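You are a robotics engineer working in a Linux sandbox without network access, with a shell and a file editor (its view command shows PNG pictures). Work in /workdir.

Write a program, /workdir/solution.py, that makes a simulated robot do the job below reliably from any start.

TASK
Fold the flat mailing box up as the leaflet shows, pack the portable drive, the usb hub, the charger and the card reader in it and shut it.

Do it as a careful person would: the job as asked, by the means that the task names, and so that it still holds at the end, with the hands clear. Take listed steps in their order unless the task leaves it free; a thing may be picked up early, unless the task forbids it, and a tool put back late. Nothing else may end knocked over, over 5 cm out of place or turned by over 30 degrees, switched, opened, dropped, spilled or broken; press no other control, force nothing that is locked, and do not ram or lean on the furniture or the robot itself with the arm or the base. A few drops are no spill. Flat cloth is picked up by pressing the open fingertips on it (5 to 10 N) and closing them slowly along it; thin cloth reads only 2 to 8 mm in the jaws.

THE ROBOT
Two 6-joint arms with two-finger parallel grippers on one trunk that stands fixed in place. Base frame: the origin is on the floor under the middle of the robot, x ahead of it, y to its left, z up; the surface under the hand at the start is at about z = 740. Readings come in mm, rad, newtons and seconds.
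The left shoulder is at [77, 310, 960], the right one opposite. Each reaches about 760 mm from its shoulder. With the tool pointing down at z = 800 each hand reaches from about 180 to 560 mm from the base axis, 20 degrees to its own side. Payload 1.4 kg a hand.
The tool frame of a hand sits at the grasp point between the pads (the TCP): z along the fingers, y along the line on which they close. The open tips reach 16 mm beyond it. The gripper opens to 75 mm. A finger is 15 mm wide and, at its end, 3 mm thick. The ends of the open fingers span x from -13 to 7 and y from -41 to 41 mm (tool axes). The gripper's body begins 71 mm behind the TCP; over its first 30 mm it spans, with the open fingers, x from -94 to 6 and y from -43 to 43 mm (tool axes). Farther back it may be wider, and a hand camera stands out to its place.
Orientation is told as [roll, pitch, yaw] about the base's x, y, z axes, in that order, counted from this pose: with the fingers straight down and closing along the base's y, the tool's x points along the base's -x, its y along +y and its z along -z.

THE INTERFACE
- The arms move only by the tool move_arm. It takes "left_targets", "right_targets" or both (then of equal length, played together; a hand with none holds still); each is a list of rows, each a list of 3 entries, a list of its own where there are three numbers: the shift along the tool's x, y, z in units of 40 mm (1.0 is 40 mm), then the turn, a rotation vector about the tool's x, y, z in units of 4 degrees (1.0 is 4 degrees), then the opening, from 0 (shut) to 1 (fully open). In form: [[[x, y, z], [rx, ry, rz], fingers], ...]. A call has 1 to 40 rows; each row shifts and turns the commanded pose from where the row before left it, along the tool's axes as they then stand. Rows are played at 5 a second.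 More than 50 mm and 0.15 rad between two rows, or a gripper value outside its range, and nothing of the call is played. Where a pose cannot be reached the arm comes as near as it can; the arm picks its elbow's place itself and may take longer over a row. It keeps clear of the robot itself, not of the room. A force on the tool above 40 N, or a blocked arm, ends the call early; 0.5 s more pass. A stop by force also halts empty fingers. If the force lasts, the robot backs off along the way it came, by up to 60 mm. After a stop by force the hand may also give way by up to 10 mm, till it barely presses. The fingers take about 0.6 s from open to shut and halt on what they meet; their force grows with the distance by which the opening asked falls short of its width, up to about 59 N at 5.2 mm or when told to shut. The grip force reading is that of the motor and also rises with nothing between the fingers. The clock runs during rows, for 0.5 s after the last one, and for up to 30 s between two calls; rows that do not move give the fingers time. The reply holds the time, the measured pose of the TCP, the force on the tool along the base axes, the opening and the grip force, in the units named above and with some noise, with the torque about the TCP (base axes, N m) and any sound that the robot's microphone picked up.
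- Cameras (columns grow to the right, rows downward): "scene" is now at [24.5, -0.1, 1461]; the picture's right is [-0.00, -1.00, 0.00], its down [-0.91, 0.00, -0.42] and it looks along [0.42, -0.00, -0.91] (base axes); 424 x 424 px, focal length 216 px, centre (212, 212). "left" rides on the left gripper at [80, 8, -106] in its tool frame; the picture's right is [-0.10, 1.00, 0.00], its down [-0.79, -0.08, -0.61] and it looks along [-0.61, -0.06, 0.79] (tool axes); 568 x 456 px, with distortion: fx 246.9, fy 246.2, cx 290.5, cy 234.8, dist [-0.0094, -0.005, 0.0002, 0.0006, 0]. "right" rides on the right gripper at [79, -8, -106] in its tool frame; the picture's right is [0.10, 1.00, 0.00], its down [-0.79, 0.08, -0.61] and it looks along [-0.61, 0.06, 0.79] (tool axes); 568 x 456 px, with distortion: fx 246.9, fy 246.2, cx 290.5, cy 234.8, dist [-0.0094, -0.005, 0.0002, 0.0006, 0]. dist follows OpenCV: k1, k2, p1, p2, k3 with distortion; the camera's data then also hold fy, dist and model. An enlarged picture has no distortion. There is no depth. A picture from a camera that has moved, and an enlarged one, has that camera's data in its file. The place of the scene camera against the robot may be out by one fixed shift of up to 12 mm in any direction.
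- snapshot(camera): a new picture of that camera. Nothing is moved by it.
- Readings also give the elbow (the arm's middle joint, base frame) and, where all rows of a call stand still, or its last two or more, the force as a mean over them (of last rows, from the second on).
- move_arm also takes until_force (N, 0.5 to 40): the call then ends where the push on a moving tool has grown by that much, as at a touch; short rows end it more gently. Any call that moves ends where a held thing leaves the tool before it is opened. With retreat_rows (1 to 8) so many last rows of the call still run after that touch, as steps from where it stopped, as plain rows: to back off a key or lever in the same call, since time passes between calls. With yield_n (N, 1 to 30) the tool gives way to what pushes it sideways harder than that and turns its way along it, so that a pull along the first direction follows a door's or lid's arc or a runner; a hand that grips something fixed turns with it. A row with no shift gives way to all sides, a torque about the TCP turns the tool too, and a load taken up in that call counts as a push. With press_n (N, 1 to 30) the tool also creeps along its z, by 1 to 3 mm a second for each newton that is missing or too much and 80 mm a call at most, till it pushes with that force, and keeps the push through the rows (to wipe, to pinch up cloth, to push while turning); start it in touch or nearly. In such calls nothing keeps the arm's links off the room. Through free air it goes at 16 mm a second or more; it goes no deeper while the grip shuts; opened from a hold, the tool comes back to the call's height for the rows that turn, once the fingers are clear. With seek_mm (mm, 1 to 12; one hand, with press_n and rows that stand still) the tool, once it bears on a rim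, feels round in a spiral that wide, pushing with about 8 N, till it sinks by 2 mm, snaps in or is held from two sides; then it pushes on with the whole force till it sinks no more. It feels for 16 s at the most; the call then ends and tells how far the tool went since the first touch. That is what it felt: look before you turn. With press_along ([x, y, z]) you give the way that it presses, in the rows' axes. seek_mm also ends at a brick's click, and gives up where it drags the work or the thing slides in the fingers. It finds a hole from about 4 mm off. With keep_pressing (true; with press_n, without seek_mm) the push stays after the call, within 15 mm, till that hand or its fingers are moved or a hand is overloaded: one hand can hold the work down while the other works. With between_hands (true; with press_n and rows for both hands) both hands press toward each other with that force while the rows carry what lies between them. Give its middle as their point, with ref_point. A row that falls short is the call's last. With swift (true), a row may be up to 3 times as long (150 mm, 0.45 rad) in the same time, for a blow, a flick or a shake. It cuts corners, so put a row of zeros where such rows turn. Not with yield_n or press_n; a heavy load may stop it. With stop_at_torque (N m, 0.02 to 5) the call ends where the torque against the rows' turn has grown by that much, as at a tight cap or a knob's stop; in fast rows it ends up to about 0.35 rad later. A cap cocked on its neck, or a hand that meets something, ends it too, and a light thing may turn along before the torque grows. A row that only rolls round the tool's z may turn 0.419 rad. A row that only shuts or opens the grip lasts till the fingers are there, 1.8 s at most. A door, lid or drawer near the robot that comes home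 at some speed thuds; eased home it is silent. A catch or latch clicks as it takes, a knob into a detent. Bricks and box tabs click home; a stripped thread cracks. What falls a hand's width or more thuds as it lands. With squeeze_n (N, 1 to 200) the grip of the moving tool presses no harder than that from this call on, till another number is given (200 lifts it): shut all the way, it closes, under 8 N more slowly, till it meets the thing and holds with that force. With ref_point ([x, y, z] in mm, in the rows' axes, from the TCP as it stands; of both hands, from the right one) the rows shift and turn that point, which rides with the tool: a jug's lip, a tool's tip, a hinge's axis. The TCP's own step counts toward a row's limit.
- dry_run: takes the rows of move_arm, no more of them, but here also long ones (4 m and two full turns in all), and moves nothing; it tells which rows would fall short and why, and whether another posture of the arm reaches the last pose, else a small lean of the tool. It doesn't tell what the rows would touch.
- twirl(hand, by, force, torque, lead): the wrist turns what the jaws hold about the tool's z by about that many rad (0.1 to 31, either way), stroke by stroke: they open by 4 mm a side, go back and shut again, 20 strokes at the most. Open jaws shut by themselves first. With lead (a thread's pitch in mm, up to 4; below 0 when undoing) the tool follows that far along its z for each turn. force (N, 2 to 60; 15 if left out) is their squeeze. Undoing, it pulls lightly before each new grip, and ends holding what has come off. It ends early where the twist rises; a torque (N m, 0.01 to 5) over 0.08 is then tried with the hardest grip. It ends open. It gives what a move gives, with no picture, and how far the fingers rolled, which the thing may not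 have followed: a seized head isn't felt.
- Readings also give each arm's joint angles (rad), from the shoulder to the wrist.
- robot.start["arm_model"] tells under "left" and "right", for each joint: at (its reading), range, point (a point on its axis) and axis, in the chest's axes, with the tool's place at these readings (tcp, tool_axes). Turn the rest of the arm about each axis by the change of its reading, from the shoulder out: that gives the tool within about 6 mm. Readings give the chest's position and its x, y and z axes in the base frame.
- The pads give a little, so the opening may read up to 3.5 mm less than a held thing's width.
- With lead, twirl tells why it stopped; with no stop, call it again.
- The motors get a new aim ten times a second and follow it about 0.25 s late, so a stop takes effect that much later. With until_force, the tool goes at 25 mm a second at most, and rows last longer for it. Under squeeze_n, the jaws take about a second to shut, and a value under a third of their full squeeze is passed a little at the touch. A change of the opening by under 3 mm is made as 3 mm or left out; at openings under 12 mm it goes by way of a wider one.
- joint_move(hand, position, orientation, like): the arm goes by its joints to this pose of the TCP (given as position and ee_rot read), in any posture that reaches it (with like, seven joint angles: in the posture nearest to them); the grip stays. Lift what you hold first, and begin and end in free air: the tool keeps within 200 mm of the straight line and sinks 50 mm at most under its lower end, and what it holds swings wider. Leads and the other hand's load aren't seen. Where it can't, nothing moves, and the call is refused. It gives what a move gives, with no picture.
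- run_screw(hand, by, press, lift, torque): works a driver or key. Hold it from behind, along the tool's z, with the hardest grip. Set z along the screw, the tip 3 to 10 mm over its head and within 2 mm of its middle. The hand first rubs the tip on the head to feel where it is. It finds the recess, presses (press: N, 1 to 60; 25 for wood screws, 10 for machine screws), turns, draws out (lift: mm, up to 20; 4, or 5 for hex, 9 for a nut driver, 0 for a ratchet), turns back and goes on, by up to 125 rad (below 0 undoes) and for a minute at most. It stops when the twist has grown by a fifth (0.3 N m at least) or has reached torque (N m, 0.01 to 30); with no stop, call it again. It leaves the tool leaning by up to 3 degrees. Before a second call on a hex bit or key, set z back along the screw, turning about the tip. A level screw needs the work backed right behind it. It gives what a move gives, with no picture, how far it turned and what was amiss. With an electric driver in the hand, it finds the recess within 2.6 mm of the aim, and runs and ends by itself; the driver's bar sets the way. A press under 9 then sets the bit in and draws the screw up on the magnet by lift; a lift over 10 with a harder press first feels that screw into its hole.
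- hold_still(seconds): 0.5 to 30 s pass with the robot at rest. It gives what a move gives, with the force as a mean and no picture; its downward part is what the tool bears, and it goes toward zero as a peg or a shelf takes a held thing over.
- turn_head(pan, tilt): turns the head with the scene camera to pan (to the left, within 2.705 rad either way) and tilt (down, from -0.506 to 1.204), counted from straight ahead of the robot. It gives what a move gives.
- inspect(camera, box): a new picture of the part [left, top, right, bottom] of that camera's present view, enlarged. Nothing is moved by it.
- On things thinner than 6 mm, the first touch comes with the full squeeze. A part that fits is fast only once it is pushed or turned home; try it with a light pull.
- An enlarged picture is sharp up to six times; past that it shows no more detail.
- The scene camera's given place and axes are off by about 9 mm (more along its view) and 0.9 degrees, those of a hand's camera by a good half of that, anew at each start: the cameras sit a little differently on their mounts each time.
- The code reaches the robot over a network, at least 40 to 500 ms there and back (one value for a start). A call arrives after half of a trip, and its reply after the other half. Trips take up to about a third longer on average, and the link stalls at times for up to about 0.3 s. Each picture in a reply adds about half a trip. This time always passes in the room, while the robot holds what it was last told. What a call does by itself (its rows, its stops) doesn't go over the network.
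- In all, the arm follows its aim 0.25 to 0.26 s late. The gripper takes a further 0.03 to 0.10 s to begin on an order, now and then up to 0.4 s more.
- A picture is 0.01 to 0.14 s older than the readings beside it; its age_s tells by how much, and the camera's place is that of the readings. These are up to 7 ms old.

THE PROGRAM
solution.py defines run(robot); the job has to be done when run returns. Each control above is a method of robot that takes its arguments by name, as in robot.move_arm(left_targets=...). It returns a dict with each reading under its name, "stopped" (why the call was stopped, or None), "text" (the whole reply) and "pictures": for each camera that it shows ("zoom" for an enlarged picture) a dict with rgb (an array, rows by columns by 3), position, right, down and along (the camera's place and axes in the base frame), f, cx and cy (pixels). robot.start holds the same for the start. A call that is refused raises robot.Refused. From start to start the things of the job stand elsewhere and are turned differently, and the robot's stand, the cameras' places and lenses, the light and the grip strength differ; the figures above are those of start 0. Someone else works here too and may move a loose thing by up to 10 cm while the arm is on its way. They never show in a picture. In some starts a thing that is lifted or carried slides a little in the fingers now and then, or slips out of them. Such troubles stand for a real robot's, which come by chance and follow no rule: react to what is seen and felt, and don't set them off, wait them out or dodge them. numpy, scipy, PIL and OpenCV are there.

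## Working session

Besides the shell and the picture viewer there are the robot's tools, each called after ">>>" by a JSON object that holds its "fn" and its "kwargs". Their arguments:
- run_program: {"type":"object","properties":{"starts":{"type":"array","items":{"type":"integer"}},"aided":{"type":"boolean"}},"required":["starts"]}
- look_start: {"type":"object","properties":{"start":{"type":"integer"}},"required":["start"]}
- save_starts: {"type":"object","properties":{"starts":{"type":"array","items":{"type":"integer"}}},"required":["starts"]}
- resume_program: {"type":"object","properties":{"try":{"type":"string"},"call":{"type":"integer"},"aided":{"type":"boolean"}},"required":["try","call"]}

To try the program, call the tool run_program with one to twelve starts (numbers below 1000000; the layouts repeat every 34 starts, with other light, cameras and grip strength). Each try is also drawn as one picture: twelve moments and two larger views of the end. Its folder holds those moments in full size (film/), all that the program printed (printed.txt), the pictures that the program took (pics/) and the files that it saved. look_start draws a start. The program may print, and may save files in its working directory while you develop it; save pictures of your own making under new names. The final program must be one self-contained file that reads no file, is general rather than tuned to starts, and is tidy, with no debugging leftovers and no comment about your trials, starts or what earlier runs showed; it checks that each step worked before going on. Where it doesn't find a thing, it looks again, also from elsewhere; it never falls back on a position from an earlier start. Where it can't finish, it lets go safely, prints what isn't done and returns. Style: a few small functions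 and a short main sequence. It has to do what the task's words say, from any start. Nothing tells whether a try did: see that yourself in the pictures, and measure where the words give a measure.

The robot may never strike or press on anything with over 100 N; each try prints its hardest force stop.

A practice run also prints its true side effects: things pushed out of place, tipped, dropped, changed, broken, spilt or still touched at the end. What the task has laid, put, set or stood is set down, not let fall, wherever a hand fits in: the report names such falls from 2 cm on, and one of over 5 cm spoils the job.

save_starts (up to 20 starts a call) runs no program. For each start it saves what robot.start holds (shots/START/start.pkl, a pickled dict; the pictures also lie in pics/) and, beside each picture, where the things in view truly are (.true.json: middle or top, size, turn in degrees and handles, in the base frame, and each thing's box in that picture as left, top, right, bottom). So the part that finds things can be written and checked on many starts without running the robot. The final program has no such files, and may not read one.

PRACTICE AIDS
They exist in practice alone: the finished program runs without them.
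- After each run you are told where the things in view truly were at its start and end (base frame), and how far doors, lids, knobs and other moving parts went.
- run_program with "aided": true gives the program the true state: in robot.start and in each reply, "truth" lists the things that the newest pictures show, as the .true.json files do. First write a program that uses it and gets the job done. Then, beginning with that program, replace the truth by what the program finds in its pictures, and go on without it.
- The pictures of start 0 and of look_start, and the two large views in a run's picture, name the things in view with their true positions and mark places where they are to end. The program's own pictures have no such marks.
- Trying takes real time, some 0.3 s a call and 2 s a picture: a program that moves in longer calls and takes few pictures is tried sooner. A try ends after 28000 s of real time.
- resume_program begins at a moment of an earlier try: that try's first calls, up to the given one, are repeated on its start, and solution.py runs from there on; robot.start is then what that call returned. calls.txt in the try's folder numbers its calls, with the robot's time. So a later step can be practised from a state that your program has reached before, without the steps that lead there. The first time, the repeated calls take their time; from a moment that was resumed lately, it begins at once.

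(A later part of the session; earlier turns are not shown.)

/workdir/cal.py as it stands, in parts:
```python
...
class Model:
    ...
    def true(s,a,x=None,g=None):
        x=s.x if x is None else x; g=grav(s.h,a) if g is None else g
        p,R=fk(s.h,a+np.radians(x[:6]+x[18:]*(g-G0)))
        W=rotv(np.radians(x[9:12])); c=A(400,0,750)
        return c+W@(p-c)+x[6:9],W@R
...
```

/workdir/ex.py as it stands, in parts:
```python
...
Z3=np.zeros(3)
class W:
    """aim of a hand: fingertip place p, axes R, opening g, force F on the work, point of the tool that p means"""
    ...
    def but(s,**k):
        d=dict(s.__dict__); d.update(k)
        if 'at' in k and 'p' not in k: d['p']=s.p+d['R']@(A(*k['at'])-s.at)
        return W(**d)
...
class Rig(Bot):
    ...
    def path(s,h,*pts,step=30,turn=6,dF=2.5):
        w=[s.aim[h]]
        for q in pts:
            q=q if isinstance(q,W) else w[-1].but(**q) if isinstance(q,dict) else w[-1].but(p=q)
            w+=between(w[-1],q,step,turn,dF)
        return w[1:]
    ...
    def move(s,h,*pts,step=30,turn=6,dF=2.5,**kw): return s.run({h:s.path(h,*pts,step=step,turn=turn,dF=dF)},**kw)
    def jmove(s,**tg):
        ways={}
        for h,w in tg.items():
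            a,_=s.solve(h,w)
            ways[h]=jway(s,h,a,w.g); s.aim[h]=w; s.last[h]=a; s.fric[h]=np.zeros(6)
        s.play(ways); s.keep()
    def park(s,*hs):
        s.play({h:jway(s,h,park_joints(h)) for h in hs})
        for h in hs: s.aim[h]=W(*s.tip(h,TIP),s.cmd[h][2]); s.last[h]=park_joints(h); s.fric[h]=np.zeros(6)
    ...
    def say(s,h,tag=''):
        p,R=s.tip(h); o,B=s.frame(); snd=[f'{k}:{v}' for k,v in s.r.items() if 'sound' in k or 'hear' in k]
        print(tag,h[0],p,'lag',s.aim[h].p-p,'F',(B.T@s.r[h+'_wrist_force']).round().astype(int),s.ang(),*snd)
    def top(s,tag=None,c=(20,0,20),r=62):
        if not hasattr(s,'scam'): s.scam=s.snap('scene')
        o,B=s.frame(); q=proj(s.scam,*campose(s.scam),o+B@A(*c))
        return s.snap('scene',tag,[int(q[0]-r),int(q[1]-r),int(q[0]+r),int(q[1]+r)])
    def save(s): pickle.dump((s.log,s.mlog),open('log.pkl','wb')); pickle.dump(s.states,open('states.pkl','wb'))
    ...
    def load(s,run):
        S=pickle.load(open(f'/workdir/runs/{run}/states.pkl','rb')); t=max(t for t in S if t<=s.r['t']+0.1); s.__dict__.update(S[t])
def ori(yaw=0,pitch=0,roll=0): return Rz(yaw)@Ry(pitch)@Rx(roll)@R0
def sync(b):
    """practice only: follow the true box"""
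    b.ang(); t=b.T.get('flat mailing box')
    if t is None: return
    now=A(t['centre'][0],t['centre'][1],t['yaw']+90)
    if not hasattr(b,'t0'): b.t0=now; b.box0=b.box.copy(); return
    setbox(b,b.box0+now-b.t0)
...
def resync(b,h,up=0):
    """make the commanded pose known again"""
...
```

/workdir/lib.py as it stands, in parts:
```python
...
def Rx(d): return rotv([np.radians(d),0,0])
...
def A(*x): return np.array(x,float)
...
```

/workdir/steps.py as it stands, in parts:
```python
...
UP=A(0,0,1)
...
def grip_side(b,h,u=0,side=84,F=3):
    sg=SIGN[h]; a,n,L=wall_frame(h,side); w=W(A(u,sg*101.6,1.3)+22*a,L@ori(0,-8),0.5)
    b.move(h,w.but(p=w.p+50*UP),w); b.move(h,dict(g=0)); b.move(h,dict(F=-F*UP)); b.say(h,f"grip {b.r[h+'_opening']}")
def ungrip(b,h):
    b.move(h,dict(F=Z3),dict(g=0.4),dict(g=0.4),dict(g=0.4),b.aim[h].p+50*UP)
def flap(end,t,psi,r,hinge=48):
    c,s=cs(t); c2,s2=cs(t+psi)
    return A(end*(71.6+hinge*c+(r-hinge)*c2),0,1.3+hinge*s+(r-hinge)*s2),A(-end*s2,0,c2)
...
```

```bash
cd /workdir; cat cal.py; cat vis.py; cat solution.py; cat coll.py; cat fake.py; cat last.sh; cat runs/007_start0/solution.py; cat runs/037_start0/solution.py runs/038_start0/solution.py
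```

```text
from vis import *
TABLE=740.; THICK=2.6
SIGN={'left':1,'right':-1}; OTHER={'left':'right','right':'left'}
def grav(h,a):
    p,R,pts,axes=fk(h,a,True)
    ms=[(1.4,(pts[1]+pts[2])/2,1),(1.0,(pts[2]+pts[3])/2,2),(0.45,(pts[3]+pts[4])/2,3),(0.4,pts[4]+R[:,2]*10,4),(0.75,p+R@A(-30,0,-95),5)]
    t=np.zeros(6)
    for m,c,j in ms:
        t[:j+1]+=(axes[:j+1]*np.cross(c-pts[:j+1],[0,0,-9.81*m])).sum(1)/1000
    return t
G0=A(0,10,5,0,0,0)
SIG=np.r_[[2,2,2,6,6,6],[30,30,30],[1,1,1],[5,5,6],[.8,.8,.8],[0.01,.15,.3,1,1,1]]
class Model:
    def __init__(s,h): s.h=h; s.x=np.zeros(24); s.mount0=None
    def true(s,a,x=None,g=None):
        x=s.x if x is None else x; g=grav(s.h,a) if g is None else g
        p,R=fk(s.h,a+np.radians(x[:6]+x[18:]*(g-G0)))
        W=rotv(np.radians(x[9:12])); c=A(400,0,750)
        return c+W@(p-c)+x[6:9],W@R
    def command(s,p,R):
        x=s.x; W=rotv(np.radians(x[9:12])); c=A(400,0,750)
        at,m=ik(s.h,c+W.T@(p-c-x[6:9]),W.T@R)
        a=at-np.radians(x[:6]+x[18:]*(grav(s.h,at)-G0))
        return a,(min((a-LO).min(),(HI-a).min(),a[2]-0.45) if m>-0.2 else m)
    def mount(s,x=None):
        x=s.x if x is None else x
        return s.mount0[0]+x[12:15],rotv(np.radians(x[15:18]))@s.mount0[1]
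    def camera(s,a,x=None,g=None):
        p,R=s.true(a,x,g); c,Q=s.mount(x); return p+R@c,R@Q
    def fit(s,views,tips):
        def f(x):
            r=[x/SIG]
            for v in views:
                r.append(((proj(v['pic'],*s.camera(v['a'],x,v['g']),v['X'])-v['q'])*v['n']).sum(1)*np.sqrt(10/len(v['X']))/0.7)
            if tips:
                r.append((proj(views[0]['pic'],*s.mount(x),A([6,-38.6,16],[6,38.6,16]))-np.median(tips,0)).ravel()/0.15)
            return np.concatenate(r)
        s.x=least_squares(f,s.x,x_scale=SIG,max_nfev=12).x
        return f(s.x)
def outline(box):
    P,N,_=blank_edges(); Rb=Rz(box[2]); return P@Rb.T+A(box[0],box[1],TABLE+THICK),N@Rb.T
def find_blank(pic):
    ch,lum=chroma(pic); cell=4
    x,y=np.meshgrid(np.arange(0,950,cell),np.arange(-550,550,cell),indexing='ij')
    q=proj(pic,*campose(pic),np.stack([x,y,0*x+TABLE],-1))
    C=look(ch,q); near=(x>250)&(x<700)&(abs(y)<330)
    table=np.nanpercentile(C[near],30)
    C=np.nan_to_num(np.clip((C-table)/0.1,0,1),nan=0).astype(np.float32)
    poly=np.r_[HALF,A(*HALF)[::-1]*[1,-1]]; best=(-1e9,)
    for yaw in range(-60,61,2):
        m=np.zeros((171,171),np.uint8); cv2.fillPoly(m,[np.int32(np.round((poly@Rz(yaw)[:2,:2].T)[:,::-1]/cell+85))],1)
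        ring=cv2.dilate(m,np.ones((11,11)))-m; inner=m-cv2.erode(m,np.ones((11,11)))
        S=cv2.filter2D(C,-1,np.float32(0.5*m/m.sum()+0.5*inner/inner.sum()-ring/ring.sum()),borderType=cv2.BORDER_CONSTANT)
        i=np.unravel_index(S.argmax(),S.shape); best=max(best,(S[i],x[i],y[i],yaw))
    return best[0],A(*best[1:])
def coarse(pic,c,R,X,N):
    """turn the camera so that the outline lies on the card's edges"""
    ch,lum=chroma(pic); ch=cv2.GaussianBlur(ch,(0,0),2); ch=np.where(cv2.erode(lum,np.ones((5,5)))>50,ch,np.nan); best=(-1,R)
    for roll in range(-9,10,3):
      for a in np.arange(-13,13.1,1.3):
        Qs=[R@rotv(np.radians([a,b,roll])) for b in np.arange(-13,13.1,1.3)]
        d=np.array([look(ch,proj(pic,c,Q,(X-9*N)[::3]))-look(ch,proj(pic,c,Q,(X+9*N)[::3])) for Q in Qs])
        sc=np.nansum(np.where(d<0.2,np.clip(d,-0.05,0.1),0),1)
        if sc.max()>best[0]: best=(sc.max(),Qs[sc.argmax()])
    return best[1]
def jway(b,h,a1,g=None,rate=0.075):
    a0,_=ik(h,*b.cmd[h][:2]); g=b.cmd[h][2] if g is None else g
    n=int(np.abs(a1-a0).max()/rate)+1
    while True:
        w=[(*fk(h,a0+(a1-a0)*k/n),g) for k in range(0,n+1)]
        if all(np.linalg.norm(u[0]-v[0])<45 and np.linalg.norm(logr(u[1].T@v[1]))<0.14 for u,v in zip(w,w[1:])): return w[1:]
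        n+=1
def park_joints(h): return ik(h,A(250,SIGN[h]*390,985),Rz(SIGN[h]*20)@R0)[0]
def view(b,M,h,box,first):
    pic=b.snap(h,tag='cal'); a=ik(h,*b.pose(h))[0]
    if M.mount0 is None: M.mount0=mount_of(pic,*b.pose(h))
    X,N=outline(box); c,R=M.camera(a)
    if first: R=coarse(pic,c,R,X,N)
    cam,ok,res,tgt,n=pnp(pic,c,R,X,N,(20,12,6,3))
    idx=np.nonzero(ok)[0][abs(res)<1.2]
    tips=[find_tip(pic,M.mount0,y) for y in (-39,39)]
    return dict(pic=pic,a=a,g=grav(h,a),X=X[idx],q=tgt[idx],n=n[idx],cam=cam,good=len(idx)>90 and len(idx)>0.8*ok.sum(),tips=None if tips[0] is None or tips[1] is None else np.array(tips))
def locate(b):
    b.play({h:jway(b,h,park_joints(h),1) for h in SIGN})
    b.robot.turn_head(pan=0,tilt=1.0)
    pic=b.snap('scene',tag='start'); sc,box=find_blank(pic)
    X,N=outline(box); q=proj(pic,*campose(pic),X); lo,hi=q.min(0),q.max(0); r=(hi-lo).max()/2+10; m=(lo+hi)/2
    z=b.snap('scene',tag='blank',box=[int(m[0]-r),int(m[1]-r),int(m[0]+r),int(m[1]+r)])
    c0,Q0=campose(z)
    (c,Q),ok,res,tgt,n=pnp(z,c0,Q0,X,N,(10,6,3))
    f=lambda x:((proj(z,c0,Q0,outline(x)[0][ok])-tgt[ok])*n[ok]).sum(1)
    box=least_squares(f,box,loss='cauchy').x
    (c,Q),ok,res,tgt,n=pnp(z,c0,Q0,*outline(box),(6,3))
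    print('blank',round(sc,2),box,ok.sum(),np.median(abs(res)).round(2),c-c0,np.degrees(logr(Q@Q0.T)))
    return box,(c-c0,Q@Q0.T)
from lib import *
from scipy.optimize import least_squares
from scipy.ndimage import map_coordinates
HALF=[(289,0),(289,82),(251,91.5),(251,98),(245,98),(231,134.5),(165,134.5),(152,127),(139,118),(129.5,109.5),(124,102),(123,98),(122,105),(122,135),(104,145),(69,145),(69,146.7),(-69,146.7),(-69,145),(-108,145),(-127.5,134),(-127.5,103.5),(-118,102.5),(-118,98.5),(-165,96),(-165,0)]
def samples(poly,step=4,minlen=9,skip=()):
    P=[];N=[];I=[]
    for i,(a,b) in enumerate(zip(poly[:-1],poly[1:])):
        a=A(*a);b=A(*b);L=np.linalg.norm(b-a)
        if L<minlen or i in skip: continue
        t=(b-a)/L
        for s in np.linspace(2.5,L-2.5,max(2,int(L/step))):
            P.append(a+t*s);N.append([t[1],-t[0]]);I.append(i)
    return np.array(P),np.array(N),np.array(I)
def blank_edges():
    P,N,I=samples(HALF)
    m=A(1,-1)
    P=np.r_[P,P*m];N=np.r_[N,N*m];I=np.r_[I,I]
    for sg in (1,-1):
        pass
    return np.c_[P,np.zeros(len(P))],np.c_[N,np.zeros(len(P))],I
def campose(pic):
    R=np.array([pic['right'],pic['down'],pic['along']],float).T
    U,_,Vt=np.linalg.svd(R); return np.array(pic['position'],float),U@Vt
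def proj(pic,c,R,X):
    d=(X-c)@R; z=np.maximum(d[...,2],1); x=d[...,0]/z; y=d[...,1]/z
    if 'dist' in pic:
        k1,k2,p1,p2,k3=pic['dist']; r2=np.minimum(x*x+y*y,4); s=1+k1*r2+k2*r2*r2+k3*r2**3
        x,y=x*s+2*p1*x*y+p2*(r2+2*x*x), y*s+p1*(r2+2*y*y)+2*p2*x*y
    return np.stack([pic['cx']+pic['f']*x-0.5,pic['cy']+pic.get('fy',pic['f'])*y-0.5],-1)
def chroma(pic):
    if 'ch' not in pic:
        im=cv2.GaussianBlur(pic['rgb'].astype(np.float32),(0,0),0.8)+1
        pic['ch']=np.log(im[...,0]/im[...,1]); pic['lum']=im.mean(2)
    return pic['ch'],pic['lum']
def look(img,q): return map_coordinates(img,[q[...,1],q[...,0]],order=1,mode='constant',cval=np.nan)
def find_edges(pic,q,n,rng,w=3):
    ch,lum=chroma(pic)
    t=np.arange(-rng-w-1,rng+w+1.01,0.5)
    tang=n[:,::-1]*[1,-1]
    pts=q[:,None]+n[:,None]*t[:,None]
    C=np.mean([look(ch,pts+tang[:,None]*k) for k in(-1.5,0,1.5)],0); L=look(lum,pts)
    k=int(2*w); ker=np.r_[-np.ones(k),0,np.ones(k)]/k
    from scipy.ndimage import convolve1d,minimum_filter1d,maximum_filter1d
    G=convolve1d(np.nan_to_num(C),ker,axis=1)
    L=np.nan_to_num(L)
    ok=minimum_filter1d(L,2*k+3,axis=1)>0.6*maximum_filter1d(L,2*k+3,axis=1)
    ok&=minimum_filter1d(L,2*k+3,axis=1)>45
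    G=np.where(ok&(np.abs(t)<=rng)&(G<0.2),G,0)
    j=np.argmax(G*(1-0.3*(t/rng)**2),1); r=np.arange(len(q)); g=G[r,j]
    j=np.clip(j,1,len(t)-2); a,b,c=G[r,j-1],G[r,j],G[r,j+1]
    sub=np.clip(0.5*(a-c)/np.minimum(a-2*b+c,-1e-9),-1,1)*((a>0)&(c>0))
    return t[j]+sub*0.5,g
def pnp(pic,c,R,X,N,sched=(30,20,10,5,3)):
    c0,Ra=c.copy(),R.copy(); x=np.zeros(6)
    cam=lambda x:(c0+x[:3],rotv(x[3:]/200)@Ra)
    for rng in sched:
        q=proj(pic,*cam(x),X); t=proj(pic,*cam(x),X+np.cross([0,0,1],N))-q
        n=t[:,::-1]*[1,-1]; n/=np.linalg.norm(n,axis=1)[:,None]+1e-9
        n*=np.sign(((proj(pic,*cam(x),X+N)-q)*n).sum(1))[:,None]
        d,g=find_edges(pic,q,n,rng); ok=g>0.055
        tgt=q+n*d[:,None]
        f=lambda x:np.r_[((proj(pic,*cam(x),X[ok])-tgt[ok])*n[ok]).sum(1),x/30]
        s=least_squares(f,x,loss='cauchy',f_scale=max(0.7,rng/5)); x=s.x
    res=f(x)[:-6]
    return cam(x),ok,res,tgt,n

def mount_of(pic,p,R):
    c,Rc=campose(pic); return R.T@(c-p),R.T@Rc
def find_tip(pic,mount,y):
    """pixel of the end of the finger whose middle is at tool y"""
    guess=proj(pic,*mount,A(6,y,16)); root=proj(pic,*mount,A(6,y+np.sign(y)*2.2,-8))
    d=(guess-root)/np.linalg.norm(guess-root); e=A(-d[1],d[0])
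    s,t=np.meshgrid(np.arange(-45,28,0.25),np.arange(-30,30,0.25),indexing='ij')
    img=look(cv2.GaussianBlur(pic['rgb'][...,0].astype(np.float32),(0,0),0.5),guess+s[...,None]*d+t[...,None]*e)
    dark,light=np.percentile(img[:40],15),np.median(img[-100:])
    if light<1.7*dark: return None
    n,lab=cv2.connectedComponents((img<(dark+light)/2).astype(np.uint8))
    k=np.bincount(lab[0],minlength=n)[1:]
    if not len(k) or k.max()==0: return None
    m=lab==k.argmax()+1
    w=m.sum(1); top=np.nonzero(w>=8)[0].max()
    if top>len(w)-8 or top<40 or w[top-20]>50 or w[top-39]>70: return None
    rows=slice(top-14,top-4)
    return guess+d*s[top,0]+e*t[rows][m[rows]].mean()
import sys; sys.path.insert(0,'/workdir')
from steps import *
def run(robot):
    b=Rig(robot,'/workdir/cal0.pkl')
    try: go(b)
    finally: b.save()
def go(b):
    b.t0=A(350,-32,0); b.box0=b.box.copy(); resync(b,'left'); resync(b,'right'); b.top(c=(100,0,20),r=70); sync(b)
    b.jmove(left=W((48,25,90),Ry(-20)@ori(-90),0))
    b.move('left',A(48,25,12)); b.move('left',A(48,25,3),dict(F=(0,0,-24)),step=10,dF=4); b.top(c=(100,0,20),r=70)
    lift_back(b,'right'); b.top(c=(100,0,20),r=70); sync(b); flatten(b,'right',v=60); b.top(c=(100,0,20),r=70)
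from cal import *
def chain(a,b,r,n): return [(*(A(*a)+(A(*b)-A(*a))*k),r) for k in np.linspace(0,1,n)]
HAND=np.array(chain((-44,0,-166),(-44,0,-105),36,4)+chain((-20,-25,-86),(-20,25,-86),24,3)+chain((-72,-25,-86),(-72,25,-86),24,3)+chain((0,0,-150),(70,0,-115),13,5)+[(82,0,-108,26)]+chain((0,0,10),(-30,0,-55),10,4))
def balls(h,a):
    p,R,pts,ax=fk(h,a,True)
    return np.r_[np.c_[p+HAND[:,:3]@R.T,HAND[:,3]],chain(pts[2],pts[3],42,8),chain(pts[3],pts[4],48,3)]
def gap(al,ar,who=False):
    L,R=balls('left',al),balls('right',ar); D=np.linalg.norm(L[:,None,:3]-R[:,:3],axis=2)-L[:,None,3]-R[:,3]
    return (D.min(),np.unravel_index(D.argmin(),D.shape)) if who else D.min()
if __name__=='__main__':
    import sys
    for run in sys.argv[1:]:
        log,ml=pickle.load(open(f'runs/{run}_start0/log.pkl','rb')); cur={}; out=[]
        for h in SIGN:
            if log: cur[h]=ik(h,*readpose(log[0]['read'],h))[0]
        for h,ac,am,F,T in ml:
            cur[h]=am
            if len(cur)==2: g,w=gap(cur['left'],cur['right'],True); out.append(f'{g:.0f}({w[0]},{w[1]})')
        print(run,' '.join(out))
"""offline stand-in for the robot: checks that every aim of solution.py can be reached"""
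import sys,pickle,runpy,numpy as np
from lib import *
class Fake:
    class Refused(Exception): pass
    def __init__(s):
        s.start=pickle.load(open('shots/0/start.pkl','rb')); s.r=dict(s.start); s.P={h:list(readpose(s.r,h)) for h in ('left','right')}; s.t=0
    def move_arm(s,**k):
        r=dict(s.r); r['text']='t:'; r['stopped']=None
        for h in s.P:
            for d,w,g in k.get(h+'_targets',[]):
                p,R=s.P[h]; assert np.linalg.norm(d)*40<=50 and np.radians(np.linalg.norm(w)*4)<=0.15,(d,w)
                s.P[h]=[p+R@A(*d)*40,R@rotv(np.radians(A(*w)*4))]; r[h+'_opening']=75*g
            r[h+'_position']=s.P[h][0]; r[h+'_ee_rot']=Rot.from_matrix(s.P[h][1]@R0).as_euler('xyz')
        s.t+=0.8+0.2*max(len(v) for n,v in k.items() if n.endswith('targets')); s.r=r; return r
    def __getattr__(s,n): return lambda **k:dict(s.r,pictures=dict(s.start['pictures'],zoom=s.start['pictures']['scene']))
import ex; ex.Rig.say=lambda *a:0; ex.Rig.save=lambda *a:0
import steps; steps.resync=lambda *a:0
tip=ex.Rig.tip
ex.Rig.tip=lambda s,h,at=None:(s.aim[h].p,s.aim[h].R) if at is None else tip(s,h,at)
f=Fake(); runpy.run_path('solution.py')['run'](f); print('ok',f.t)
#!/bin/bash
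# last.sh [cols size] : montage of the newest run's pictures
d=$(ls -d runs/* | tail -1); python3 mont.py tmp/a.png ${1:-4} ${2:-400} $(ls $d/pics/*.png | grep -v /000_ | tail -n ${3:-16}); echo $d; head -n ${4:-0} $d/printed.txt
import sys; sys.path.insert(0,'/workdir')
from cal import *
def run(robot):
    b=Bot(robot)
    box,sc=locate(b)
    rng=np.random.default_rng(2); out={'box':box}
    for h in ('right','left'):
        M=Model(h); V=[]; sg=SIGN[h]; poses=[]
        X,N=outline(box)
        while len(poses)<22:
            k=len(poses)
            p=A(box[0],box[1],0)+Rz(box[2])@A(rng.uniform(-60,120),rng.uniform(-110,110),rng.uniform(820,880))
            R=Rz(rng.uniform(-110,110)-sg*30)@Ry(rng.uniform(-25,30))@Rx(rng.uniform(-30,30))@R0
            a,m=ik(h,p,R); c=p+R@A(80,0,-106)
            if m<0.2 or c[0]<220 or p[0]<290: continue
            d=(X-c)@R@Ry(-37); vis=(d[:,2]>0)&(abs(d[:,1]/d[:,2])<1.0)&(d[:,0]/d[:,2]>-0.25)&(d[:,0]/d[:,2]<0.85)
            if vis.sum()<(230 if k==0 else 170): continue
            poses.append(a)
        poses=poses[:1]+sorted(poses[1:],key=lambda a:a[5])
        for k in (3,10,17):
            for s in (1,-1): poses+=[('via',poses[k]+s*0.05),poses[k]]
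        for k,a in enumerate(poses):
            if isinstance(a,tuple): b.play({h:jway(b,h,a[1])}); continue
            w=jway(b,h,a); b.play({h:w+w[-1:]*2})
            v=view(b,M,h,box,len(V)<2); v['k']=k; v['acmd']=a
            if v['good']:
                V.append(v)
                if len(V)<5: M.fit(V,[v['tips'] for v in V if v['tips'] is not None])
            else: print('bad',k,len(v['X']))
        b.play({h:jway(b,h,park_joints(h))})
        out[h]=(V,M.mount0)
    pickle.dump(out,open('cal.pkl','wb'))
import sys; sys.path.insert(0,'/workdir')
from steps import *
def run(robot):
    b=Rig(robot,'/workdir/cal0.pkl')
    try: go(b)
    finally: b.save()
def go(b):
    b.load('034_start0'); h='right'; o='left'
    say=lambda t:b.say(h,f"{t} o{b.r[h+'_opening']} f{b.r[h+'_finger_force']}")
    b.move(h,dict(g=0,F=(0,0,-5)),squeeze_n=20); say('')
    for f in (12,18,24,28):
        b.move(h,dict(F=(0,0,-f))); say(f)
    b.move(h,dict(F=(0,0,-28)),squeeze_n=12); say(f)
    b.move(h,dict(F=Z3),dF=5); say(0)
    b.move(h,dict(g=0.25),dict(g=0.25),dict(g=0.25),squeeze_n=200); say('open')
    b.move(h,dict(g=0.8),dict(g=0.8),dict(g=0.8)); say('open'); b.move(h,b.aim[h].p+70*UP); b.say(h,'rel')
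    b.top()
import sys; sys.path.insert(0,'/workdir')
from steps import *
def run(robot):
    b=Rig(robot,'/workdir/cal0.pkl')
    try: go(b)
    finally: b.save()
def go(b):
    b.load('037_start0'); h='right'; o='left'
    unhold(b,o,A(42,150,100)); sync(b)
    b.move(h,W((-68,-40,70),ori(0,8),0)); b.move(h,A(-68,-40,52))
    for f in (4,8,12,18,25):
        b.move(h,dict(p=A(-68,-40,48),F=(0,0,-f))); b.say(h,f)
    b.move(h,dict(F=Z3),A(-68,-40,70),dF=5); b.say(h,'rel'); b.park('left','right'); b.say(h,'park')
    b.top(c=(60,0,20),r=70)
```

View /workdir/start0/pics/000_scene.png

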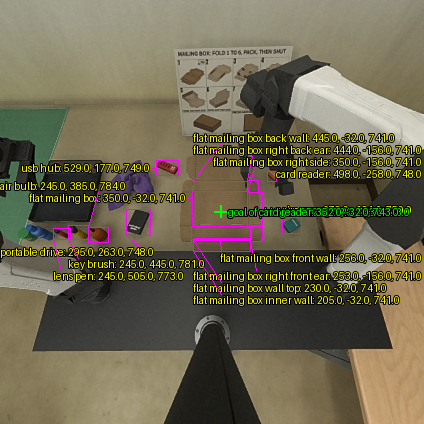

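```bash
cd /workdir; ls runs | tail -8; ls runs/038_start0 runs/038_start0/pics | head -40; ls pics tmp | head -60; cat runs/041_start0/printed.txt | head -40
```

```text
034_start0
035_start0
036_start0
037_start0
038_start0
039_start0
040_start0
041_start0
runs/038_start0:
calls.txt
film
film.png
log.pkl
pics
printed.txt
solution.py
states.pkl

runs/038_start0/pics:
228_zoom.json
228_zoom.png
240_scene.json
240_scene.png
241_zoom.json
241_zoom.png
pics:

tmp:
a.png
b.png
pnp.pkl
resync left [ 0.4 -0.2  0.1] [-0.1 -0.  -0.1]
resync right [ 0.3  0.2 -0.1] [ 0.1 -0.   0. ]
edge z0.7 r [ 198.6 -126.6    1.1] lag [ 3.  -7.9 -0. ] F [ -2 -10   3] FW=89 IW=87 LBE=92 LS=89 RBE=92 RS=89 WT=92 | 352,-29,741 y-3 t0
5 r [ 202.7 -123.9   21.1] lag [ -2.5 -10.6  -1.4] F [ 0 -6 -2] BW=6 FW=89 IW=87 LBE=92 LS=89 L=2 RBE=92 RLW=5 RS=89 WT=92 | 354,-31,741 y-1 t0
15 r [ 196.3 -122.8   47. ] lag [ -3.  -11.7  -1.1] F [ 3 -5 -1] BW=13 FW=89 IW=87 LBE=92 LS=89 L=8 RBE=92 RLW=8 RS=89 WT=92 | 355,-31,741 y-1 t0
30 r [165.1 -80.4  89.1] lag [ 12.4 -54.1 -13.3] F [2 1 0] FW=89 IW=87 LBE=92 LS=89 L=-1 RBE=92 RS=89 WT=92 | 355,-31,741 y-1 t0
50 r [127.7 -83.2 119. ] lag [ 17.9 -51.3 -11.3] F [-1  0  0] FW=89 IW=87 LBE=92 LS=89 L=-1 RBE=92 RFE=90 RS=89 WT=92 | 355,-31,741 y-1 t0
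70 r [ 88.1 -88.5 137. ] lag [ 16.5 -46.  -10.5] F [1 1 0] FW=89 IW=87 LBE=92 LS=89 RBE=92 RFE=90 RS=89 WT=92 | 355,-32,741 y-1 t0
TEXT ['right hand out of reach, approached as far as the arm can: row 5 (row 5: the arm would meet the other arm; short by 5.0 mm and 0.0 rad)']
86 r [ 62.5 -90.5 139.4] lag [  6.3 -44.   -8.6] F [ 1 -1  0] FW=89 IW=87 LBE=92 LS=89 RBE=92 RFE=90 RS=89 WT=92 | 355,-32,741 y-1 t0
rel r [ 160.1 -152.8  101.8] lag [-7.3 -1.7  0.7] F [1 0 0] FW=89 IW=87 LBE=92 LS=89 RBE=92 RS=89 WT=92 | 355,-32,741 y-1 t0
TEXT ['the left forearm leant on something, up to 10 N']
10 r [184.7 -64.1  13.8] lag [-5.   4.1  7.8] F [-2 -1  1] FW=89 IW=87 LBE=92 LS=89 RBE=92 WT=92 | 355,-32,741 y-1 t0
0 r [180.9 -65.8   2.2] lag [0.7 5.8 0.4] F [-1 -1 17] FW=89 IW=87 LBE=92 LS=89 RBE=92 WT=92 | 355,-32,741 y-1 t0
up r [165.9 -64.6  62.3] lag [-10.9   4.6  10.7] F [ 2  0 -3] FW=89 IW=87 LBE=92 LS=89 RBE=92 RS=89 WT=92 | 355,-32,741 y-1 t0
wait r [165.9 -64.7  62.2] lag [-10.9   4.7  10.8] F [ 3  0 -4] FW=89 IW=87 LBE=92 LS=89 RBE=92 RS=89 WT=92 | 355,-32,741 y-1 t0
wait r [165.9 -64.8  62.2] lag [-10.9   4.8  10.8] F [ 2 -1 -4] FW=89 IW=87 LBE=92 LS=89 RBE=92 RS=89 WT=92 | 355,-32,741 y-1 t0
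wait r [165.9 -64.8  62.3] lag [-10.9   4.8  10.7] F [ 3  0 -4] FW=89 IW=87 LBE=92 LS=89 RBE=92 RS=89 WT=92 | 355,-32,741 y-1 t0
```

View /workdir/runs/038_start0/pics/241_zoom.png

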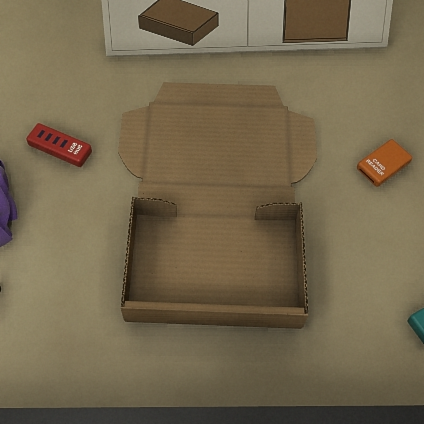

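View /workdir/runs/038_start0/film.png

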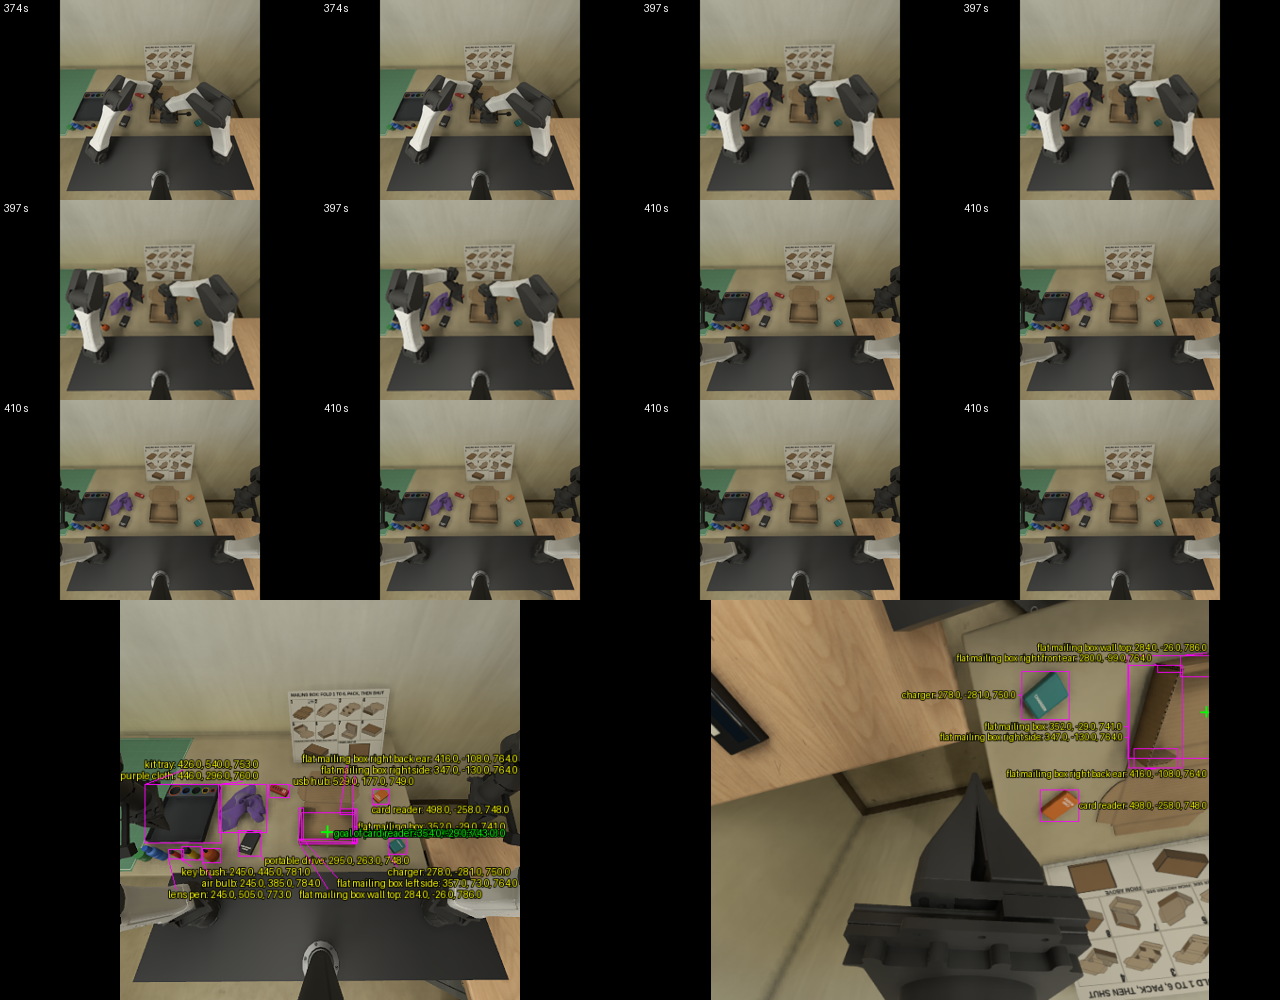

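```bash
cd /workdir; ls runs/00[0-3]*/pics | head -40; python3 - <<'E'
import json
d=json.load(open('shots/0/pics/000_scene.true.json')) if __import__('os').path.exists('shots/0/pics/000_scene.true.json') else None
import glob
print(glob.glob('shots/0/*')+glob.glob('shots/0/pics/*'))
print(json.dumps(d)[:6000])
E
```

```text
runs/002_start0/pics:
000_left.json
000_left.png
000_right.json
000_right.png
000_scene.json
000_scene.png
002_zoom.json
002_zoom.png
003_zoom.json
003_zoom.png
005_scene.json
005_scene.png

runs/003_start0/pics:
000_left.json
000_left.png
000_right.json
000_right.png
000_scene.json
000_scene.png
002_zoom.json
002_zoom.png
003_zoom.json
003_zoom.png
004_zoom.json
004_zoom.png
005_zoom.json
005_zoom.png
006_zoom.json
006_zoom.png
007_zoom.json
007_zoom.png
008_zoom.json
008_zoom.png
009_zoom.json
009_zoom.png
010_zoom.json
010_zoom.png
014_right.json
['shots/0/start.pkl', 'shots/0/pics', 'shots/0/pics/000_scene.png', 'shots/0/pics/000_left.json', 'shots/0/pics/000_left.png', 'shots/0/pics/000_scene.json', 'shots/0/pics/000_scene.true.json', 'shots/0/pics/000_right.true.json', 'shots/0/pics/000_right.png', 'shots/0/pics/000_left.true.json', 'shots/0/pics/000_right.json']
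{"time_s": 0.0, "things": [{"name": "flat mailing box", "centre": [350.0, -32.0, 741.0], "size": [203.0, 143.0, 3.0], "yaw": -90.0, "tilt": 0, "foot_top_z": [740.0, 743.0], "box": [192, 191, 249, 226]}, {"name": "portable drive", "centre": [295.0, 263.0, 748.0], "size": [54.0, 84.0, 17.0], "yaw": -107.0, "tilt": 0, "foot_top_z": [740.0, 757.0], "box": [126, 209, 150, 235]}, {"name": "flat mailing box inside", "top": [352.0, -32.0, 743.0], "size": [176.0, 106.0], "yaw": -90.0}, {"name": "usb hub", "centre": [529.0, 177.0, 749.0], "size": [32.0, 86.0, 18.0], "yaw": -27.0, "tilt": 0, "foot_top_z": [740.0, 758.0], "box": [156, 160, 178, 175]}, {"name": "charger", "centre": [278.0, -281.0, 750.0], "size": [40.0, 52.0, 20.0], "yaw": 28.0, "tilt": 0, "foot_top_z": [740.0, 760.0], "box": [282, 217, 301, 233]}, {"name": "card reader", "centre": [498.0, -258.0, 748.0], "size": [40.0, 66.0, 16.0], "yaw": -143.0, "tilt": 0, "foot_top_z": [740.0, 756.0], "box": [267, 171, 276, 181]}, {"name": "key brush", "centre": [245.0, 445.0, 781.0], "size": [24.0, 24.0, 83.0], "yaw": -90.0, "tilt": 0, "foot_top_z": [740.0, 823.0], "box": [68, 225, 88, 239]}, {"name": "lens pen", "centre": [245.0, 505.0, 773.0], "size": [16.0, 16.0, 66.0], "yaw": -90.0, "tilt": 0, "foot_top_z": [740.0, 806.0], "box": [53, 228, 70, 239]}, {"name": "flat mailing box right side", "centre": [350.0, -156.0, 741.0], "moves": "turns", "axis": [-1.0, 0.0, 0.0], "pivot": [350.0, -133.0, 741.0], "now": 0.0, "shut_open": [90.0, 0.0], "box": [247, 192, 262, 226]}, {"name": "flat mailing box right front ear", "centre": [253.0, -156.0, 741.0], "handles": [[231.0, -151.0, 741.0]], "moves": "turns", "axis": [0.0, 1.0, 0.0], "pivot": [282.0, -156.0, 741.0], "now": -0.0, "shut_open": [90.0, 0.0], "box": [250, 225, 262, 241]}, {"name":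 "air bulb", "centre": [245.0, 385.0, 784.0], "size": [42.0, 42.0, 88.0], "yaw": -90.0, "tilt": 0, "foot_top_z": [740.0, 828.0], "box": [88, 227, 108, 242]}, {"name": "flat mailing box front wall", "centre": [256.0, -32.0, 741.0], "moves": "turns", "axis": [0.0, 1.0, 0.0], "pivot": [279.0, -32.0, 741.0], "now": -0.0, "shut_open": [90.0, 0.0], "box": [191, 226, 251, 239]}, {"name": "flat mailing box wall top", "centre": [230.0, -32.0, 741.0], "moves": "turns", "axis": [0.0, 1.0, 0.0], "pivot": [234.0, -32.0, 741.0], "now": -0.0, "shut_open": [90.0, 0.0], "box": [193, 238, 250, 240]}, {"name": "flat mailing box inner wall", "centre": [205.0, -32.0, 741.0], "handles": [[191.0, -32.0, 741.0]], "moves": "turns", "axis": [0.0, 1.0, 0.0], "pivot": [227.0, -32.0, 741.0], "now": 0.0, "shut_open": [90.0, 0.0], "box": [193, 240, 250, 251]}, {"name": "flat mailing box right back ear", "centre": [444.0, -156.0, 741.0], "handles": [[463.0, -152.0, 741.0]], "moves": "turns", "axis": [0.0, -1.0, 0.0], "pivot": [418.0, -157.0, 741.0], "now": 0.0, "shut_open": [90.0, 0.0], "box": [247, 180, 258, 192]}, {"name": "flat mailing box back wall", "centre": [445.0, -32.0, 741.0], "moves": "turns", "axis": [0.0, -1.0, 0.0], "pivot": [422.0, -32.0, 741.0], "now": -0.0, "shut_open": [90.0, 0.0], "box": [193, 181, 247, 191]}]}
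```

```bash
cd /workdir; python3 mont.py tmp/a.png 3 520 runs/002_start0/pics/002_zoom.png runs/002_start0/pics/003_zoom.png $(ls runs/003_start0/pics/0{02,03,04,05,06,07,08,09,10}_zoom.png | head -7); cat mont.py
```

```text
import sys, cv2, numpy as np
def mont(files, out, cols=3, size=None):
    ims=[cv2.imread(f) if isinstance(f,str) else f for f in files]
    if size: ims=[cv2.resize(i,(size,int(size*i.shape[0]/i.shape[1])),interpolation=cv2.INTER_AREA if size<i.shape[1] else cv2.INTER_CUBIC) for i in ims]
    h=max(i.shape[0] for i in ims); w=max(i.shape[1] for i in ims)
    rows=(len(ims)+cols-1)//cols
    M=np.zeros((rows*h,cols*w,3),np.uint8)
    for k,i in enumerate(ims):
        r,c=divmod(k,cols); M[r*h:r*h+i.shape[0],c*w:c*w+i.shape[1]]=i
        if isinstance(files[k],str):
            cv2.putText(M,files[k].split('/')[-1][:-4],(c*w+2,r*h+12),cv2.FONT_HERSHEY_SIMPLEX,0.45,(0,255,255),1)
    cv2.imwrite(out,M)
if __name__=='__main__':
    out=sys.argv[1]; cols=int(sys.argv[2]); size=int(sys.argv[3])
    mont(sys.argv[4:],out,cols,size or None)
```

View /workdir/tmp/a.png

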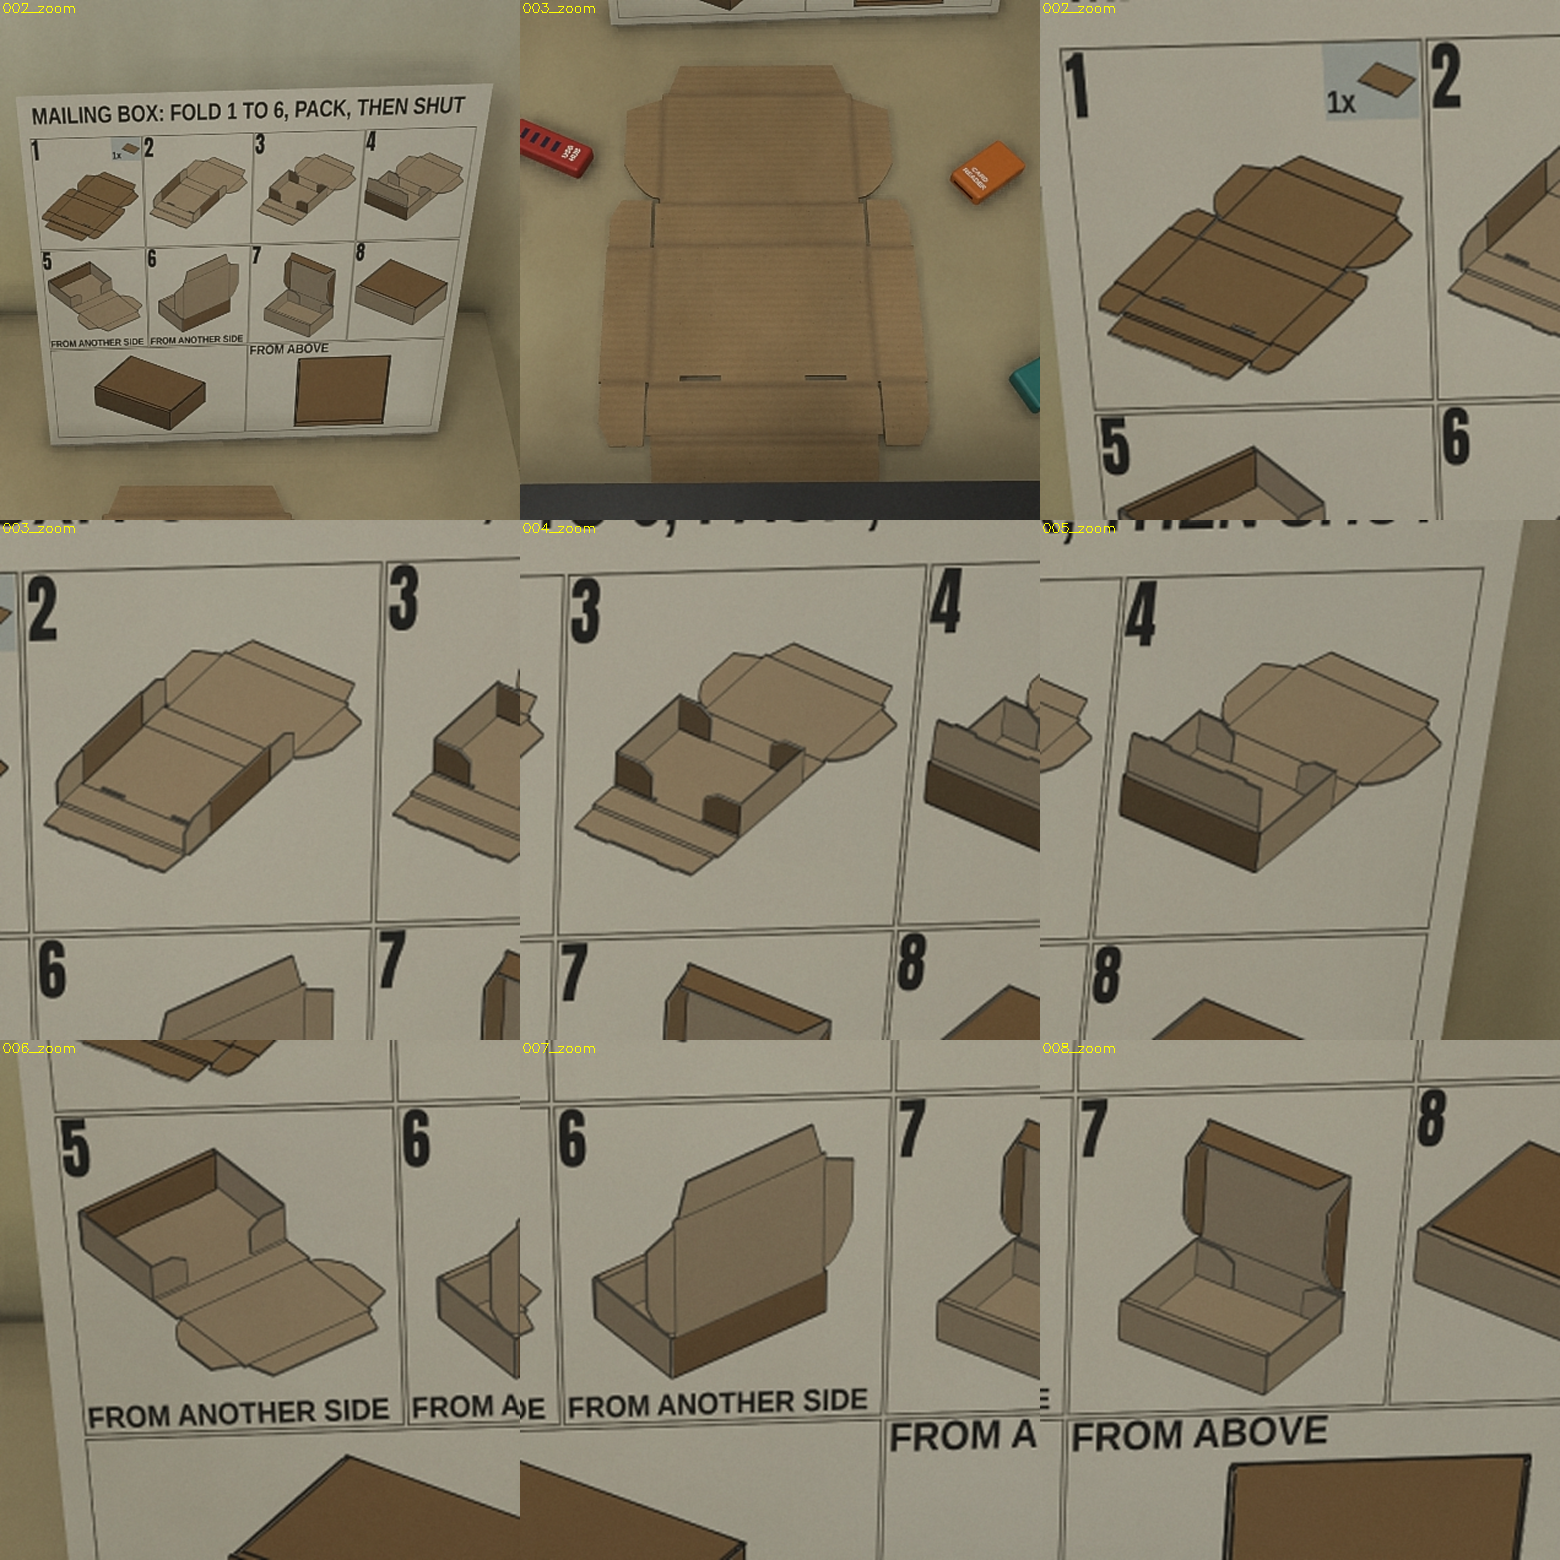

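```bash
cd /workdir; cat >> steps.py <<'E'
def raise_back(b,h='right',r=105):
    o=OTHER[h]; sg=SIGN[h]; R=Rx(-45*sg)@ori(0,-5)
    grip_side(b,o,-30,90,0); g=b.aim[o]
    def arc(t,f,v=110,back=0):
        p,T=flap(1,t,np.clip(t/3,0,6),r,45); return W(p+A(0,sg*v,0)-back*T,R,0,f*T)
    w=W((71.6+r,sg*150,8),R,0)
    b.move(o,dict(p=g.p+34*UP,F=0.6*UP)); b.jmove(**{h:w.but(p=w.p+60*UP)}); b.move(h,w); b.say(h,'beside'); b.top(c=(100,0,20),r=70)
    b.move(h,w.p-A(0,sg*38,0),step=10); b.say(h,'under')
    b.run({o:b.path(o,g.but(F=Z3),g.but(F=-8*UP),step=8),h:b.path(h,arc(8,1.5),step=3)}); b.say(h,'down')
    for t in (25,45,65,80,90):
        b.move(h,*[arc(k,2.4,back=np.interp(k,[0,45,90],[18,16,8])) for k in (t-8,t)],step=10); b.say(h,t)
    b.top(c=(60,0,60),r=70)
    b.move(h,*[arc(k,f,back=16) for k,f in((75,1.5),(60,0.5),(45,0),(30,0))],step=15); b.say(h,'back')
    b.move(h,b.aim[h].p+A(0,sg*45,0)); b.say(h,'rel'); ungrip(b,o); b.say(o,'free')
E
cat > solution.py <<'E'
import sys; sys.path.insert(0,'/workdir')
from steps import *
def run(robot):
    b=Rig(robot,'/workdir/cal0.pkl')
    try: go(b)
    finally: b.save()
def go(b):
    b.t0=A(350,-32,0); b.box0=b.box.copy(); resync(b,'left'); resync(b,'right'); b.top(c=(100,0,20),r=70); sync(b)
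    b.jmove(left=W((-30,101,90),ori(0,-8),0.5))
    raise_back(b); b.park('left','right'); b.top(c=(100,0,20),r=70); b.say('right')
E
python3 fake.py
```

```text
ok 35.400000000000006
```

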